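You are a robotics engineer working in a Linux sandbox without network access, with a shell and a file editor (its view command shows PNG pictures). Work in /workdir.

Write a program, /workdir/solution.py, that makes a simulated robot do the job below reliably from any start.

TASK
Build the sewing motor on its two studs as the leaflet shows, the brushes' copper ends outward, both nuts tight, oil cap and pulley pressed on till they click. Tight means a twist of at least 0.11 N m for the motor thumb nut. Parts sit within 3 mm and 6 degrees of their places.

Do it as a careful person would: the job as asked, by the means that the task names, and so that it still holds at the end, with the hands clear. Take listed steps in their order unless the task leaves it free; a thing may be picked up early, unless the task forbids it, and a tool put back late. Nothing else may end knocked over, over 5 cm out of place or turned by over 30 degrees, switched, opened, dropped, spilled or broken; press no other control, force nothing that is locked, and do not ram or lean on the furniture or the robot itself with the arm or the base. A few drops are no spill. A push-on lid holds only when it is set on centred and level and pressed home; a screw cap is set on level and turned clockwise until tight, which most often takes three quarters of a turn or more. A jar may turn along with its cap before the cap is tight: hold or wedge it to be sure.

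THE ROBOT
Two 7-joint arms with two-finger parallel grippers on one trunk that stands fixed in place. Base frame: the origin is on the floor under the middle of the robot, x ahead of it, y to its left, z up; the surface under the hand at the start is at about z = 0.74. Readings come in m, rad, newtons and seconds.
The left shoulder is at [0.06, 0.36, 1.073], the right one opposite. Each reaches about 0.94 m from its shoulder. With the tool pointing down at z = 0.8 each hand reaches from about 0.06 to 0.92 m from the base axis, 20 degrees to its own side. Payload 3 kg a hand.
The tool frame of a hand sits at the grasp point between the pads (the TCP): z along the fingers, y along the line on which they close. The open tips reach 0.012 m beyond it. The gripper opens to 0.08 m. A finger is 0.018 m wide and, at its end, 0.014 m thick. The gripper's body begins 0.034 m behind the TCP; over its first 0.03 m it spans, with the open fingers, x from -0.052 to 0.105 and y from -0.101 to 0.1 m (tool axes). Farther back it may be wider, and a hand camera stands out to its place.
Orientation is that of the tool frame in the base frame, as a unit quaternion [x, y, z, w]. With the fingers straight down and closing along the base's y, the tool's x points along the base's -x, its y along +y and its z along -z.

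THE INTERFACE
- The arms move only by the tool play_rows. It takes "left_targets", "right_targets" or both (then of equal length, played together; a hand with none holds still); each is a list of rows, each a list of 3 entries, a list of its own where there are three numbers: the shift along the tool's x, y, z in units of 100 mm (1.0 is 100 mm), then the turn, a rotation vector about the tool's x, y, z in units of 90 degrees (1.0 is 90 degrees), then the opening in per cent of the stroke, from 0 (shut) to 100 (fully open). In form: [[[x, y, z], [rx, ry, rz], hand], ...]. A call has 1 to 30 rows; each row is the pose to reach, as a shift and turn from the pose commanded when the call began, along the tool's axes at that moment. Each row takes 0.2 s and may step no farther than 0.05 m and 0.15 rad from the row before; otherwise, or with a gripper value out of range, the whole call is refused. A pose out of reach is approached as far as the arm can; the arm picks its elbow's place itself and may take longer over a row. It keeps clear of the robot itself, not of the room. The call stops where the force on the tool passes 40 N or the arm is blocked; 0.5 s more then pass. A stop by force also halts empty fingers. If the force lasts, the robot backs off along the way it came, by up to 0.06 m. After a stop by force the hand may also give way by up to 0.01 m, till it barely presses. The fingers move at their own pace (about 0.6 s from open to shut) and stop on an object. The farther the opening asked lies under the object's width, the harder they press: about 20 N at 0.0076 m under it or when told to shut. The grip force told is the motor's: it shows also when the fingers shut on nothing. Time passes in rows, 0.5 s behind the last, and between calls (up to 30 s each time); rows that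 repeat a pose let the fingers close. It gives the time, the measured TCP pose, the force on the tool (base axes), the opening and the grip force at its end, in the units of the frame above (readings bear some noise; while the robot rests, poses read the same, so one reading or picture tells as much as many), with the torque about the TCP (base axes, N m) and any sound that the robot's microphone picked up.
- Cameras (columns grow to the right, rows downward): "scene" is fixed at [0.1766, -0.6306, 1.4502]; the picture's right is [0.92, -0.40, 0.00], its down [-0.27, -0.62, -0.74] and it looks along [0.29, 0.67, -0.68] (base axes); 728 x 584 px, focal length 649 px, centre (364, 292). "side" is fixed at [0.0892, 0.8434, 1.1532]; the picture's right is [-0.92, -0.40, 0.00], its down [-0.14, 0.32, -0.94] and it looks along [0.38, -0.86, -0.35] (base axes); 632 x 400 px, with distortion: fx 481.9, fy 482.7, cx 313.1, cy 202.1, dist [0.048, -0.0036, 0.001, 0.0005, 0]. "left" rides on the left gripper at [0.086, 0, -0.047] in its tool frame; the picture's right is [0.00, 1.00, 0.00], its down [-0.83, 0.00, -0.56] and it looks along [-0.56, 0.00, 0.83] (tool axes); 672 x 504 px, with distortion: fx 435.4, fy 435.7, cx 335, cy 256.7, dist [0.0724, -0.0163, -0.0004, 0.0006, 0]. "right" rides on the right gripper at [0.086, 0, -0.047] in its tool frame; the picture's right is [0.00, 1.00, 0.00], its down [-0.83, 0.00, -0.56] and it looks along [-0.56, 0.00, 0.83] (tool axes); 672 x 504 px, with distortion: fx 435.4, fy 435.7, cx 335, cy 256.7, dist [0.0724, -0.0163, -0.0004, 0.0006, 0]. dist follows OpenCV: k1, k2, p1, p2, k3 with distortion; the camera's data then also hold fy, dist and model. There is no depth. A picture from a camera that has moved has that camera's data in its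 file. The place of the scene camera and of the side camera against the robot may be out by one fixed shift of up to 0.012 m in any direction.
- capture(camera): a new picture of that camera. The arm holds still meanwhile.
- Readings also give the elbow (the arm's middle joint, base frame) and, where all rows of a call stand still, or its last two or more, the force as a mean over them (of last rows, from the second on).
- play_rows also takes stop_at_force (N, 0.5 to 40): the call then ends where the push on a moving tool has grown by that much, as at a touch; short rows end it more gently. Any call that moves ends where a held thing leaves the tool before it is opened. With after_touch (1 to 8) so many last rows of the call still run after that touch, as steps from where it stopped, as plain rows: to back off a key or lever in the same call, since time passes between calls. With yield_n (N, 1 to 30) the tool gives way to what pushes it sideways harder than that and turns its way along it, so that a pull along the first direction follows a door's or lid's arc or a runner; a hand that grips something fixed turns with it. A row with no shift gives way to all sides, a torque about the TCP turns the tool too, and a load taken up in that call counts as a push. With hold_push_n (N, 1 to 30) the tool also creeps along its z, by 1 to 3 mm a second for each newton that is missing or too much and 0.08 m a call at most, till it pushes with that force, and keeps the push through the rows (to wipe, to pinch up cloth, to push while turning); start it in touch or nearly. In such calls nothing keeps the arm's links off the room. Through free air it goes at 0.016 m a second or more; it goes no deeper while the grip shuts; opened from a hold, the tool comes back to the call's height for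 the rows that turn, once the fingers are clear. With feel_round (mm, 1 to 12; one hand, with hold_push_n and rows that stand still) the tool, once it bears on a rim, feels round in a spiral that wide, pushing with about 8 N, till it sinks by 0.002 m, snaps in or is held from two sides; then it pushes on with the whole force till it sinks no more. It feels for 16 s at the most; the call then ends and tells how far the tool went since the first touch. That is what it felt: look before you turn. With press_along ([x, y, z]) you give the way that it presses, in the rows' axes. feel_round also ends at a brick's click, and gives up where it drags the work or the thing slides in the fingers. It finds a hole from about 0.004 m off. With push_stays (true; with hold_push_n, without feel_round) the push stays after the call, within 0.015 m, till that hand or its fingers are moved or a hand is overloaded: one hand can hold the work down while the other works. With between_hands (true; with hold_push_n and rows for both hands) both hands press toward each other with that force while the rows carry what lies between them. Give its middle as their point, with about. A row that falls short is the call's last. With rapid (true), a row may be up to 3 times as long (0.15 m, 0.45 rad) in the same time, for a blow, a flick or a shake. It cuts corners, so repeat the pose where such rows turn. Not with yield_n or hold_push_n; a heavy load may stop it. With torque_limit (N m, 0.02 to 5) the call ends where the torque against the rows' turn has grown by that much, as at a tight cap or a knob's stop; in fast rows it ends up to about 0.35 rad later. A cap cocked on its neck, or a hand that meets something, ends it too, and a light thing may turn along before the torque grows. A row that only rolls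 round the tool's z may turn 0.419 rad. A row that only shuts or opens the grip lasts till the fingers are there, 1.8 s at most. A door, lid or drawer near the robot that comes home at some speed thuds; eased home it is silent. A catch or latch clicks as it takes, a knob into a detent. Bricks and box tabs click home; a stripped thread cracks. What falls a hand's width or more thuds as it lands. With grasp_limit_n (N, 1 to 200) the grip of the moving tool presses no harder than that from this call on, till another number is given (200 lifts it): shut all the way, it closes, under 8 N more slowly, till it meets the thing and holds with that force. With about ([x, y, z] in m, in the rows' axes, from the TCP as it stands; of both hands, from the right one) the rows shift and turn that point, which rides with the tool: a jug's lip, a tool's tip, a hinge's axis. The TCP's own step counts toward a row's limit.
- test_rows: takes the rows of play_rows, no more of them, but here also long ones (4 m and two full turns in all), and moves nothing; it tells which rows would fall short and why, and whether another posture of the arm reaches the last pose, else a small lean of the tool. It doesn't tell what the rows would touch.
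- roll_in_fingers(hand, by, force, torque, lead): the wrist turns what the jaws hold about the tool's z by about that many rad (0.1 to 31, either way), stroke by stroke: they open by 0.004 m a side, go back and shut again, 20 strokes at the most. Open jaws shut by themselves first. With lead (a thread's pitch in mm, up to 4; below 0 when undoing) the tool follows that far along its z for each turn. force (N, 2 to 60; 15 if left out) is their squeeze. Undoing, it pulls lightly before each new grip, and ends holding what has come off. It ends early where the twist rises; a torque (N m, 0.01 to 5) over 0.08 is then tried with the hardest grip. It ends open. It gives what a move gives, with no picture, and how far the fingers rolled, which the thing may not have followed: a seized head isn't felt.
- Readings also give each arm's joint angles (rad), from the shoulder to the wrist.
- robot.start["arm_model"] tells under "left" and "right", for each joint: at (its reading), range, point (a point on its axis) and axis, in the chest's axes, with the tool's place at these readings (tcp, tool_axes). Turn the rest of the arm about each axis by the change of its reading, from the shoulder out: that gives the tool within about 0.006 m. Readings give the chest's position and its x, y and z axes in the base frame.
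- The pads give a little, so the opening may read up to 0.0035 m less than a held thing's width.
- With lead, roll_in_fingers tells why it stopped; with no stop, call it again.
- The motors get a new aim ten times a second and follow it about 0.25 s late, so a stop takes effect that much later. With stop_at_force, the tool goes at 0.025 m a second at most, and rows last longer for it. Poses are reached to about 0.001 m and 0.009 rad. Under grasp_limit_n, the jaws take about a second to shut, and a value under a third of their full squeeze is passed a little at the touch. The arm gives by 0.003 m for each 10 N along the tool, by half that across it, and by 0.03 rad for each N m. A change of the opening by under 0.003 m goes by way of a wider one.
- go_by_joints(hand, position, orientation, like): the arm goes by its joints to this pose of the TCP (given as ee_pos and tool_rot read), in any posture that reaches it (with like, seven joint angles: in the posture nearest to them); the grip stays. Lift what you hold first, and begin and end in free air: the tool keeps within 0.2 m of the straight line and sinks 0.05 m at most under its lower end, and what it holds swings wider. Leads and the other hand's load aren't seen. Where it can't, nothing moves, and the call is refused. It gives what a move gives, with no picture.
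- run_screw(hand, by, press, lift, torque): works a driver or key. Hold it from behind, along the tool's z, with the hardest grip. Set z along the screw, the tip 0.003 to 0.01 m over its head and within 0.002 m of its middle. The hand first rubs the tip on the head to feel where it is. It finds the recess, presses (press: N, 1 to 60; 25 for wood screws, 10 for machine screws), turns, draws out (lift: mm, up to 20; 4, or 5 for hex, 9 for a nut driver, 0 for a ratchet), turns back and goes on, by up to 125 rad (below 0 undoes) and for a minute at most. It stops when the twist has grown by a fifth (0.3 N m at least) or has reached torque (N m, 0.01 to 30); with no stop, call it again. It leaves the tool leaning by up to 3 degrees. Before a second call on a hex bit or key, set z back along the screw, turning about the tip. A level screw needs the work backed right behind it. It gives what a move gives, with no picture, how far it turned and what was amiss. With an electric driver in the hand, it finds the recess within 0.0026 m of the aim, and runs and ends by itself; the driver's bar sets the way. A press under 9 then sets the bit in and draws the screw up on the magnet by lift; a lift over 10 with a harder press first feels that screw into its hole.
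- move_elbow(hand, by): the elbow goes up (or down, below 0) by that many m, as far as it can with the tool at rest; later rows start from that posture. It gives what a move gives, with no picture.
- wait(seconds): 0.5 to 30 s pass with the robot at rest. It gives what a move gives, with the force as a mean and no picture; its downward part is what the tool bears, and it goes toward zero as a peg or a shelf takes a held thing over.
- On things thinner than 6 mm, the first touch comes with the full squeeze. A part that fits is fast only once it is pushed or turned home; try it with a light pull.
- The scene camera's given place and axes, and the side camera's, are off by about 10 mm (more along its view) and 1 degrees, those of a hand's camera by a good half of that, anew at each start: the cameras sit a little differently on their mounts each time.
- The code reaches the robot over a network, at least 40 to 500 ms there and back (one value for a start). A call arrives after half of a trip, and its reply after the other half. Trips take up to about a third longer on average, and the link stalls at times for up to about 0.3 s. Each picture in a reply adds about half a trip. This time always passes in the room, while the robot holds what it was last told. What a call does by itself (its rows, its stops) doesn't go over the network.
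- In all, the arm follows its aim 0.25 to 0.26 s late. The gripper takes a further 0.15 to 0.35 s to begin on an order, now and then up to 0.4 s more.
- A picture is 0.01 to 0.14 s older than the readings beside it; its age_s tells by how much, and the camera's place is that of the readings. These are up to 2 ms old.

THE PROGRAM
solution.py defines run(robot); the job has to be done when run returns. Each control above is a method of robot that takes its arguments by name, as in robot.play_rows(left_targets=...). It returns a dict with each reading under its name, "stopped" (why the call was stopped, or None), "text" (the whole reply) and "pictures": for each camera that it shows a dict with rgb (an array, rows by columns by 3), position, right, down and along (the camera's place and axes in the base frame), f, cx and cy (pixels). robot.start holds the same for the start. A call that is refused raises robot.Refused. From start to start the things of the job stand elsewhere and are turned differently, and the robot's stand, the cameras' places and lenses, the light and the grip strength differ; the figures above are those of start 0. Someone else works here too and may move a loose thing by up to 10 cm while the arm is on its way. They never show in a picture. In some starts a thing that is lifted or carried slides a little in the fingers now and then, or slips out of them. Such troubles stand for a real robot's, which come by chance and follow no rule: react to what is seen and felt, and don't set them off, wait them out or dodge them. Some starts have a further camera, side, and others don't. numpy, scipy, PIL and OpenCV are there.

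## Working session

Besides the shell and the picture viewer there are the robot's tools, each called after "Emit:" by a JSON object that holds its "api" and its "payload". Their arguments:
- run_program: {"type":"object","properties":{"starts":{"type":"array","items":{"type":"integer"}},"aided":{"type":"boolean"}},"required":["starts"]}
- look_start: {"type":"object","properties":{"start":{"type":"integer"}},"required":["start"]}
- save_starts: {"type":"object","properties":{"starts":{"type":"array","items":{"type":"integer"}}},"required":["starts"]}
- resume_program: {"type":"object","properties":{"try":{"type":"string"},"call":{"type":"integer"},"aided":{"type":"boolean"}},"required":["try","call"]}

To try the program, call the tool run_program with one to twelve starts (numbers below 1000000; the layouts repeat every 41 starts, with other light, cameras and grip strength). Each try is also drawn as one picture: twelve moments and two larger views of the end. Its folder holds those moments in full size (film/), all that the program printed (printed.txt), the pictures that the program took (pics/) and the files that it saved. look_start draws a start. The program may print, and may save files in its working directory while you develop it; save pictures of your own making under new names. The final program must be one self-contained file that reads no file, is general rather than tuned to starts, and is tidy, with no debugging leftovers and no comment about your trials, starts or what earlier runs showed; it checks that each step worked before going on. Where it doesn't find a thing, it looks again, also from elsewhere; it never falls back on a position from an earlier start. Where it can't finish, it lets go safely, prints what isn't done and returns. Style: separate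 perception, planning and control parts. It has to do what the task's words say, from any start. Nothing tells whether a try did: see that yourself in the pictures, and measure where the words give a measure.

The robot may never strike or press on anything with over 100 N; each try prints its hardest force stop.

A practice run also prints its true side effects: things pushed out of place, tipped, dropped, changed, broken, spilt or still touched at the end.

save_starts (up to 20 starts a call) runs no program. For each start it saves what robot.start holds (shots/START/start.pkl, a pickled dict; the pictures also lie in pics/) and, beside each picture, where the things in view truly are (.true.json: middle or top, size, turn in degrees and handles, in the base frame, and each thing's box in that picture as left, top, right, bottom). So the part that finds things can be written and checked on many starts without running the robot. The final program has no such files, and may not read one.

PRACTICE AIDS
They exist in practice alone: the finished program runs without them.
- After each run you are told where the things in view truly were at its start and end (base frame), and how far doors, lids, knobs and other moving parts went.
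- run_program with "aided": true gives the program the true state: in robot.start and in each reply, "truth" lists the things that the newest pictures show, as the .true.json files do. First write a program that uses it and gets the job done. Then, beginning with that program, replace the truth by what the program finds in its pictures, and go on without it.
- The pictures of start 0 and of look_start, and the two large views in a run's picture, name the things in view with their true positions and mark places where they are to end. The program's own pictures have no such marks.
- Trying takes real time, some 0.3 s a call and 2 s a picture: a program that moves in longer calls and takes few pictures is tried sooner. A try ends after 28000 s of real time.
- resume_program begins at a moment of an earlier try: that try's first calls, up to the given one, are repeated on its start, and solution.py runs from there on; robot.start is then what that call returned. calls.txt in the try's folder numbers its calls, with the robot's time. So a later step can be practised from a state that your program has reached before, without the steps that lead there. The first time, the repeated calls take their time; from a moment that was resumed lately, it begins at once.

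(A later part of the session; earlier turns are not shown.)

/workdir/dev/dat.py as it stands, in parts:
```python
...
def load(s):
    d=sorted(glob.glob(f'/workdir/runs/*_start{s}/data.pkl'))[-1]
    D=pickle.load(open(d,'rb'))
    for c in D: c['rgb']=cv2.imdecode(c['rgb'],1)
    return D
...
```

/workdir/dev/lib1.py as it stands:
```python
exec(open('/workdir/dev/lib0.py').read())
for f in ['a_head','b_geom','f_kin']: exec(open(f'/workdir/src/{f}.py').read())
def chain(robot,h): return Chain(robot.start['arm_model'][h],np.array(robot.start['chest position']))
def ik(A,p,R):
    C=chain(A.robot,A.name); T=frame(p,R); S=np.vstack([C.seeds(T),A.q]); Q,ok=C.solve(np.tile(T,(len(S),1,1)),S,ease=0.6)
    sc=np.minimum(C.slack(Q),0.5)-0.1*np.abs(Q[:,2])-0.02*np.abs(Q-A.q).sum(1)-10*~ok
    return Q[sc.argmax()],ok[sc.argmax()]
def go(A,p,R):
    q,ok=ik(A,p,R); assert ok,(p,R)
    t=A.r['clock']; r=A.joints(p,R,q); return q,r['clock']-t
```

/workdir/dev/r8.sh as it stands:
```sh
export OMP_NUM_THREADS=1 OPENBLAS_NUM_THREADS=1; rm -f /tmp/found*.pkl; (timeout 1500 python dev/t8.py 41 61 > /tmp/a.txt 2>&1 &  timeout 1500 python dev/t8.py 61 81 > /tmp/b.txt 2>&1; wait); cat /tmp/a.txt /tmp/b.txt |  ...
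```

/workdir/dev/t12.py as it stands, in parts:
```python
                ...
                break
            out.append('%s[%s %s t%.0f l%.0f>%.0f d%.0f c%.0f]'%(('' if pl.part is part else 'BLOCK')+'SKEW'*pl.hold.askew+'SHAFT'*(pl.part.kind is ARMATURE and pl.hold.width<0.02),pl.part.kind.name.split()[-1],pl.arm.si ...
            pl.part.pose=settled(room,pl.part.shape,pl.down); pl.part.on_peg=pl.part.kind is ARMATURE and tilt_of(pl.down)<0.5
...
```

```bash
cd /workdir; export OMP_NUM_THREADS=1 OPENBLAS_NUM_THREADS=1; sed -i "s/'SHAFT'\*(pl.part.kind is ARMATURE and pl.hold.width<0.02)/'SHAFT'*bool(pl.part.kind is ARMATURE and pl.hold.width<0.02)/" dev/t12.py; cp -r src /tmp/src_snap; cat > dev/r12.sh <<'E'
export OMP_NUM_THREADS=1 OPENBLAS_NUM_THREADS=1; (python dev/t12.py 41 61 > /tmp/a12.txt 2>&1 &  python dev/t12.py 61 81 > /tmp/b12.txt 2>&1; wait); cat /tmp/a12.txt /tmp/b12.txt
E
(bash dev/r8.sh > /tmp/r8.txt; python - <<'E'
import pickle
F=pickle.load(open('dev/found.pkl','rb'))
for k in (41,61): F.update(pickle.load(open(f'/tmp/found{k}.pkl','rb')))
pickle.dump(F,open('dev/found.pkl','wb'))
E
bash dev/r12.sh > /tmp/r12.txt) > /dev/null 2>&1 &
sleep 1; cat runs/0*_start0/printed.txt | grep -n -i -m12 "heard\|stopped" | head -20; ls runs | tail -50 | tr '\n' ' '; cat solution.py | head -30; cat dev/head.py | head -60
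```

```text
22:dict_keys(['stopped', 'text', 'clock', 'left_ee_pos', 'left_tool_rot', 'left_force', 'left_wrist_torque', 'left_width', 'left_grasp_force', 'left_joint angles', 'left_elbow', 'right_ee_pos', 'right_tool_rot', 'right_force', 'right_wrist_torque', 'right_width', 'right_grasp_force', 'right_joint angles', 'right_elbow', "left joints allow a turn about the tool's z of", 'chest position', 'chest axes', 'truth', 'pictures']) [] 1.5507173538208008
48:dict_keys(['stopped', 'text', 'taken', 'truth', 'pictures'])
195:brush1 lowered z62.4 w14.9 F [-1.  0.  0.] g 20.1 stopped in row 8 (left hand): the force on the tool changed by as much as was asked; the commanded pose now lies on the row's line, as far along as the tool got  t142
199:brush2 lowered z66.9 w15.1 F [0. 1. 0.] g 19.8 stopped in row 7 (left hand): the force on the tool changed by as much as was asked; the commanded pose now lies on the row's line, as far along as the tool got  t178
208:field lowered z92.4 w54.3 F [ 0.  0. -3.] g 20.0 stopped in row 25 (right hand): the force on the tool changed by as much as was asked; the commanded pose now lies on the row's line, as far along as the tool got  t219
212:arm lowered z50.4 w33.5 F [-1. -0.  0.] g 19.8 stopped in row 7 (left hand): the force on the tool changed by as much as was asked; the commanded pose now lies on the row's line, as far along as the tool got  t262
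215:arm2 lowered z151.3 w6.4 F [ 0. -0. -2.] g 20.0 stopped in row 19 (left hand): the force on the tool changed by as much as was asked; the commanded pose now lies on the row's line, as far along as the tool got  t298
219:fan lowered z135.1 w38.1 F [-0. -0.  2.] g 19.7 stopped in row 12 (right hand): the force on the tool changed by as much as was asked; the commanded pose now lies on the row's line, as far along as the tool got  t339
223:washer lowered z143.5 w15.2 F [-1. -1.  1.] g 20.1 stopped in row 9 (right hand): the force on the tool changed by as much as was asked; the commanded pose now lies on the row's line, as far along as the tool got  t376
240:plate lowered z147.1 w54.0 F [ 1.  0. -0.] stopped  ["left joints allow a turn about the tool's z of: [5.411, -0.349]"]
241:brush1 lowered z66.9 w15.1 F [0. 1. 0.] stopped  ["left joints allow a turn about the tool's z of: [6.109, -1.047]"]
242:brush2 lowered z66.3 w14.9 F [-0. -1.  0.] stopped  ["left joints allow a turn about the tool's z of: [2.967, -4.189]"]
009_start5 009_start6 010_start0 011_start0 012_start0 013_start0 014_start0 015_start0 016_start0 017_start0 018_start41 018_start42 018_start43 018_start44 019_start45 019_start46 019_start47 019_start48 019_start49 019_start50 019_start51 019_start52 019_start53 019_start54 019_start55 019_start56 020_start57 020_start58 020_start59 020_start60 020_start61 020_start62 020_start63 020_start64 020_start65 020_start66 020_start67 020_start68 021_start69 021_start70 021_start71 021_start72 021_start73 021_start74 021_start75 021_start76 021_start77 021_start78 021_start79 021_start80 exec(open('/workdir/dev/all.py').read()); exec(open('/workdir/dev/shapes0.py').read())
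def run(robot):
    t0=time.time(); room=Room(); arms={s:Arm(robot,s) for s in ('left','right')}; out=[]; things={}
    def snap(a,tag):
        a.wait(); r=robot.capture(camera=a.side); c=dict(r['pictures'][a.side]); c['rgb']=cv2.imencode('.png',c['rgb'])[1]
        c.update(tcp=a.pose,aim=a.aim,hand=a.side,width=a.width,tag=tag,truth=r['truth']); out.append(c)
        for t in r['truth']:
            for k in [k for k,u in things.items() if k[0]==t['name'] and np.linalg.norm(np.array(u['centre'])-t['centre'])<0.004]: del things[k]
            things[(t['name'],tuple(t['centre']))]=t
    def see(a,tag,*args):
        f=plan_look(room,a,*args)
        if f is None: print('no look',tag); return
        try: a.travel(room,*f[1:]); snap(a,tag)
        except Trouble as e: print(tag,e)
    for a in arms.values(): a.move(shifted(a.aim,Z*(1.14-a.aim[2,3])))
    for a in arms.values(): see(a,'high',np.array([0.52,0.2*a.chain.side,BOARD_Z]),0.54,[np.pi],8*DEG)
    get=lambda n:[t for k,t in things.items() if k[0]==n]
    room.board=frame(np.array(get('cooling fan')[0]['centre'])*[1,1,0]+[0.015,0.125,BOARD_Z])
    b=get('lower end shield')[0]; base=Part(base2(hp=22,hf=32,hc=42,st=26.5),upright([*b['centre'][:2],b['foot_top_z'][0]],b['yaw']*DEG)); room.parts=[base]
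    rng=np.random.default_rng(int(b['yaw'])+400)
    for a,o in ((arms['left'],arms['right']),(arms['right'],arms['left'])):
        o.park(room); s=a.chain.side
        for x,y in ((-0.09,0.33),(0.10,0.33),(0.10,0.11),(-0.09,0.11)): see(a,'mid',apply(room.board,[x,s*y,0]),0.33,[0,np.pi])
        for k in range(4): see(a,'base',apply(base.pose,[0,0,0.04]),0.22,[yaw_of(base.pose)+(25+90*k)*DEG],CAMERA_PITCH)
        todo=[t for k,t in things.items() if not any(n in k[0] for n in ('lower','board','leaflet')) and max(t['size'])<0.13 and (t['centre'][1]-room.board[1,3])*s>0]
        done=[u['centre'] for c in out for u in [c.get('of')] if u]
        for t in sorted(todo,key=lambda t:s*t['centre'][1]):
            pegged=any(n in t['name'] for n in ('wick','fan','washer','sleeve'))
            if pegged and rng.random()<0.8: continue
            h=rng.uniform(0,6.28); odd=t['tilt']>3
import sys; sys.path.insert(0,'/workdir/dev')
from lib0 import *
```

```bash
cd /workdir; sed -n 1,47p runs/002_start0/printed.txt 2>/dev/null | cut -c1-400 | head -60; ls runs | head -14; grep -h -i "mean\|heard" runs/0*/printed.txt | cut -c1-300 | sort | uniq -c | sort -rn | head -20; cat dev/lib2.py | head -80
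```

```text
003_start0
004_start0
005_start0
006_start0
007_start0
008_start0
009_start19
009_start2
009_start3
009_start4
009_start5
009_start6
010_start0
011_start0
      1 right_mean force: [-0.19, 0.03, -0.06]
      1 pulley lowered z153.8 w21.3 F [ 0.  2. -1.] stopped  ["right joints allow a turn about the tool's z of: [2.443, -4.014]", 'heard: snap']
      1 left_mean force: [0.01, -0.16, 0.13]
      1 cap lowered z139.6 w33.2 F [-3. -3. 16.]  ["right joints allow a turn about the tool's z of: [2.967, -4.014]", 'heard: snap']
exec(open('/workdir/dev/lib1.py').read())
d=np.radians
C0=np.array([0.434,0.063,0.752]); YAW=d(60.1); U=np.array([np.cos(YAW),np.sin(YAW),0]); V=np.cross(Z,U)
PICS={}
def shot(A,n):
    A.wait(); PICS[n]=A.snap(); pickle.dump(PICS,open('looks.pkl','wb'))
def rep(n,A): print(n,'z%.1f'%((A.p[2]-0.752)*1000),'w%.1f'%(A.w*1000),'F',A.F.round(0),'g',A.r[A.name+'_grasp_force'],A.r['stopped'] or '',sound(A.r),'t%.0f'%A.r['clock'])
def sound(r): return {k:v for k,v in r.items() if 'sound' in k or 'hear' in k} or ''
def pick(A,n,xy,tipz,heading,opening,hover=0.93,**kw):
    R=grip_axes(heading); p=np.array([xy[0],xy[1],tipz+0.012])
    A.move([A.cp[0],A.cp[1],max(A.cp[2],hover)])
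    go(A,[p[0],p[1],hover],R)
    A.move(p+[0,0,0.03],grip=opening/0.8); A.move(p,step=0.01,hold=1)
    A.move(grip=0,**kw); rep(n+' gripped',A)
    A.move(p+[0,0,0.03],step=0.01); A.move([p[0],p[1],hover]); shot(A,n+'_held'); rep(n+' lifted',A)
def over(A,p,heading,hover=0.93):
    go(A,[p[0],p[1],hover],grip_axes(heading))
def lower(A,n,z,step=0.004,f=6):
    r=A.move([A.cp[0],A.cp[1],0.752+z*MM],step=step,stop_at_force=f); rep(n+' lowered',A); return r
def release(A,n,w,hover=0.93):
    A.move(grip=w/0.8,hold=2); rep(n+' released',A); shot(A,n+'_rel'); A.move([A.cp[0],A.cp[1],hover],step=0.025)
def check(A,n,z=0.04,heading=YAW+np.pi/2):
    R=grip_axes(heading,d(0)); p=aim(C0+[0,0,z],R,0.2)
    A.move([A.cp[0],A.cp[1],0.96],grip=100); go(A,[p[0],p[1],0.96],R); A.move(p); shot(A,n+'_chk')
ST0=pickle.load(open('/workdir/shots/0/start.pkl','rb'))
def chain(robot,h): return Chain(ST0['arm_model'][h],np.array(ST0['chest position']))
def park(A):
    s=1 if A.name=='left' else -1
    A.move([A.cp[0],A.cp[1],max(A.cp[2],1.02)],grip=100); go(A,[0.4,0.45*s,1.12],down())
def settle(A,p,n=3,tag=None):
    es=[]
    for k in range(n+1):
        A.wait(); e=np.array(p)-A.p; es.append(np.round(e*1000,1).tolist())
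        if np.abs(e[:2]).max()<0.00015 and abs(e[2])<0.0005 or k==n: break
        A.move(A.cp+e)
    if tag: print(tag,es,A.err()[1])
def pick(A,n,xy,tipz,heading,opening,hover=0.93,R=None,**kw):
    R=grip_axes(heading) if R is None else R; p=np.array([xy[0],xy[1],tipz+0.012])
    A.move([A.cp[0],A.cp[1],max(A.cp[2],hover)])
    go(A,[p[0],p[1],hover],R)
    A.move(p-R[:,2]*0.03,grip=opening/0.8); A.move(p,step=0.01); settle(A,p)
    A.move(grip=0,**kw)
    A.move(A.cp+[0,0,0.03],step=0.01); A.move([p[0],p[1],hover]); shot(A,n+'_held')
def rep(n,A): print(n,'z%.1f'%((A.p[2]-0.752)*1000),'w%.1f'%(A.w*1000),'F',A.F.round(0),(A.r['stopped'] or '')[:8],[l for l in A.r['text'].split('\n') if not l.startswith(('left_','right_','chest','clock','stopped'))] or '')
def put(A,n,c,heading,z0,z1,w,hover=0.93,f=6,step=0.004,tag=None):
    over(A,c,heading,hover); p=np.array([c[0],c[1],0.752+z0*MM]); A.move(p,step=0.02); settle(A,p,tag=tag)
    if z1<z0: lower(A,n,z1,step,f)
    if w: A.move(grip=w/0.8,hold=2); A.move([A.cp[0],A.cp[1],hover],step=0.025)
```

```bash
cd /workdir; grep -H -i "refus\|didn't\|no look\|no clear\|stopped" runs/0{18,19,20,21}_*/printed.txt | cut -c1-330 | head -40; sed -n 1,12p runs/021_start78/calls.txt | cut -c1-300
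```

```text
runs/018_start41/printed.txt:near the left arm refused a move: it found no way there; nothing moved
runs/018_start44/printed.txt:near the right arm didn't get there (out of reach)
runs/019_start47/printed.txt:near the left arm refused a move: it found no way there; nothing moved
runs/019_start49/printed.txt:near the left arm refused a move: it found no way there; nothing moved
runs/019_start50/printed.txt:near the left arm refused a move: it found no way there; nothing moved
runs/019_start52/printed.txt:near the right arm didn't get there (out of reach)
runs/020_start60/printed.txt:near no clear way for the left arm
runs/020_start61/printed.txt:near the right arm refused a move: it found no way there; nothing moved
runs/020_start62/printed.txt:near the right arm didn't get there (out of reach)
runs/021_start70/printed.txt:near the left arm didn't get there (out of reach)
runs/021_start70/printed.txt:near the left arm didn't get there (out of reach)
runs/021_start77/printed.txt:near the left arm didn't get there (out of reach)
runs/021_start77/printed.txt:near the left arm didn't get there (out of reach)
runs/021_start80/printed.txt:near the left arm refused a move: it found no way there; nothing moved
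1 1.3 s play_rows
2 2.5 s play_rows
3 4.3 s go_by_joints
4 5.4 s wait
5 5.6 s capture
6 7.5 s go_by_joints
7 8.6 s wait
8 8.8 s capture
9 11.4 s go_by_joints
10 13.6 s go_by_joints
11 14.7 s wait
12 14.8 s capture
```

```bash
cd /workdir; cat /tmp/r8.txt; ls runs/012_start0 runs/012_start0/film runs/013_start0/film 2>/dev/null | head -40; cat /tmp/a.txt | wc -l
```

```text
runs/012_start0:
calls.txt
film
film.png
looks.pkl
pics
printed.txt
solution.py

runs/012_start0/film:
00_0s.png
01_18s.png
02_37s.png
03_48s.png
04_67s.png
05_86s.png
06_109s.png
07_131s.png
08_157s.png
09_176s.png
10_207s.png
11_235s.png

runs/013_start0/film:
00_0s.png
01_24s.png
02_42s.png
03_68s.png
04_92s.png
05_116s.png
06_139s.png
07_174s.png
08_219s.png
09_273s.png
10_323s.png
11_395s.png
5
```

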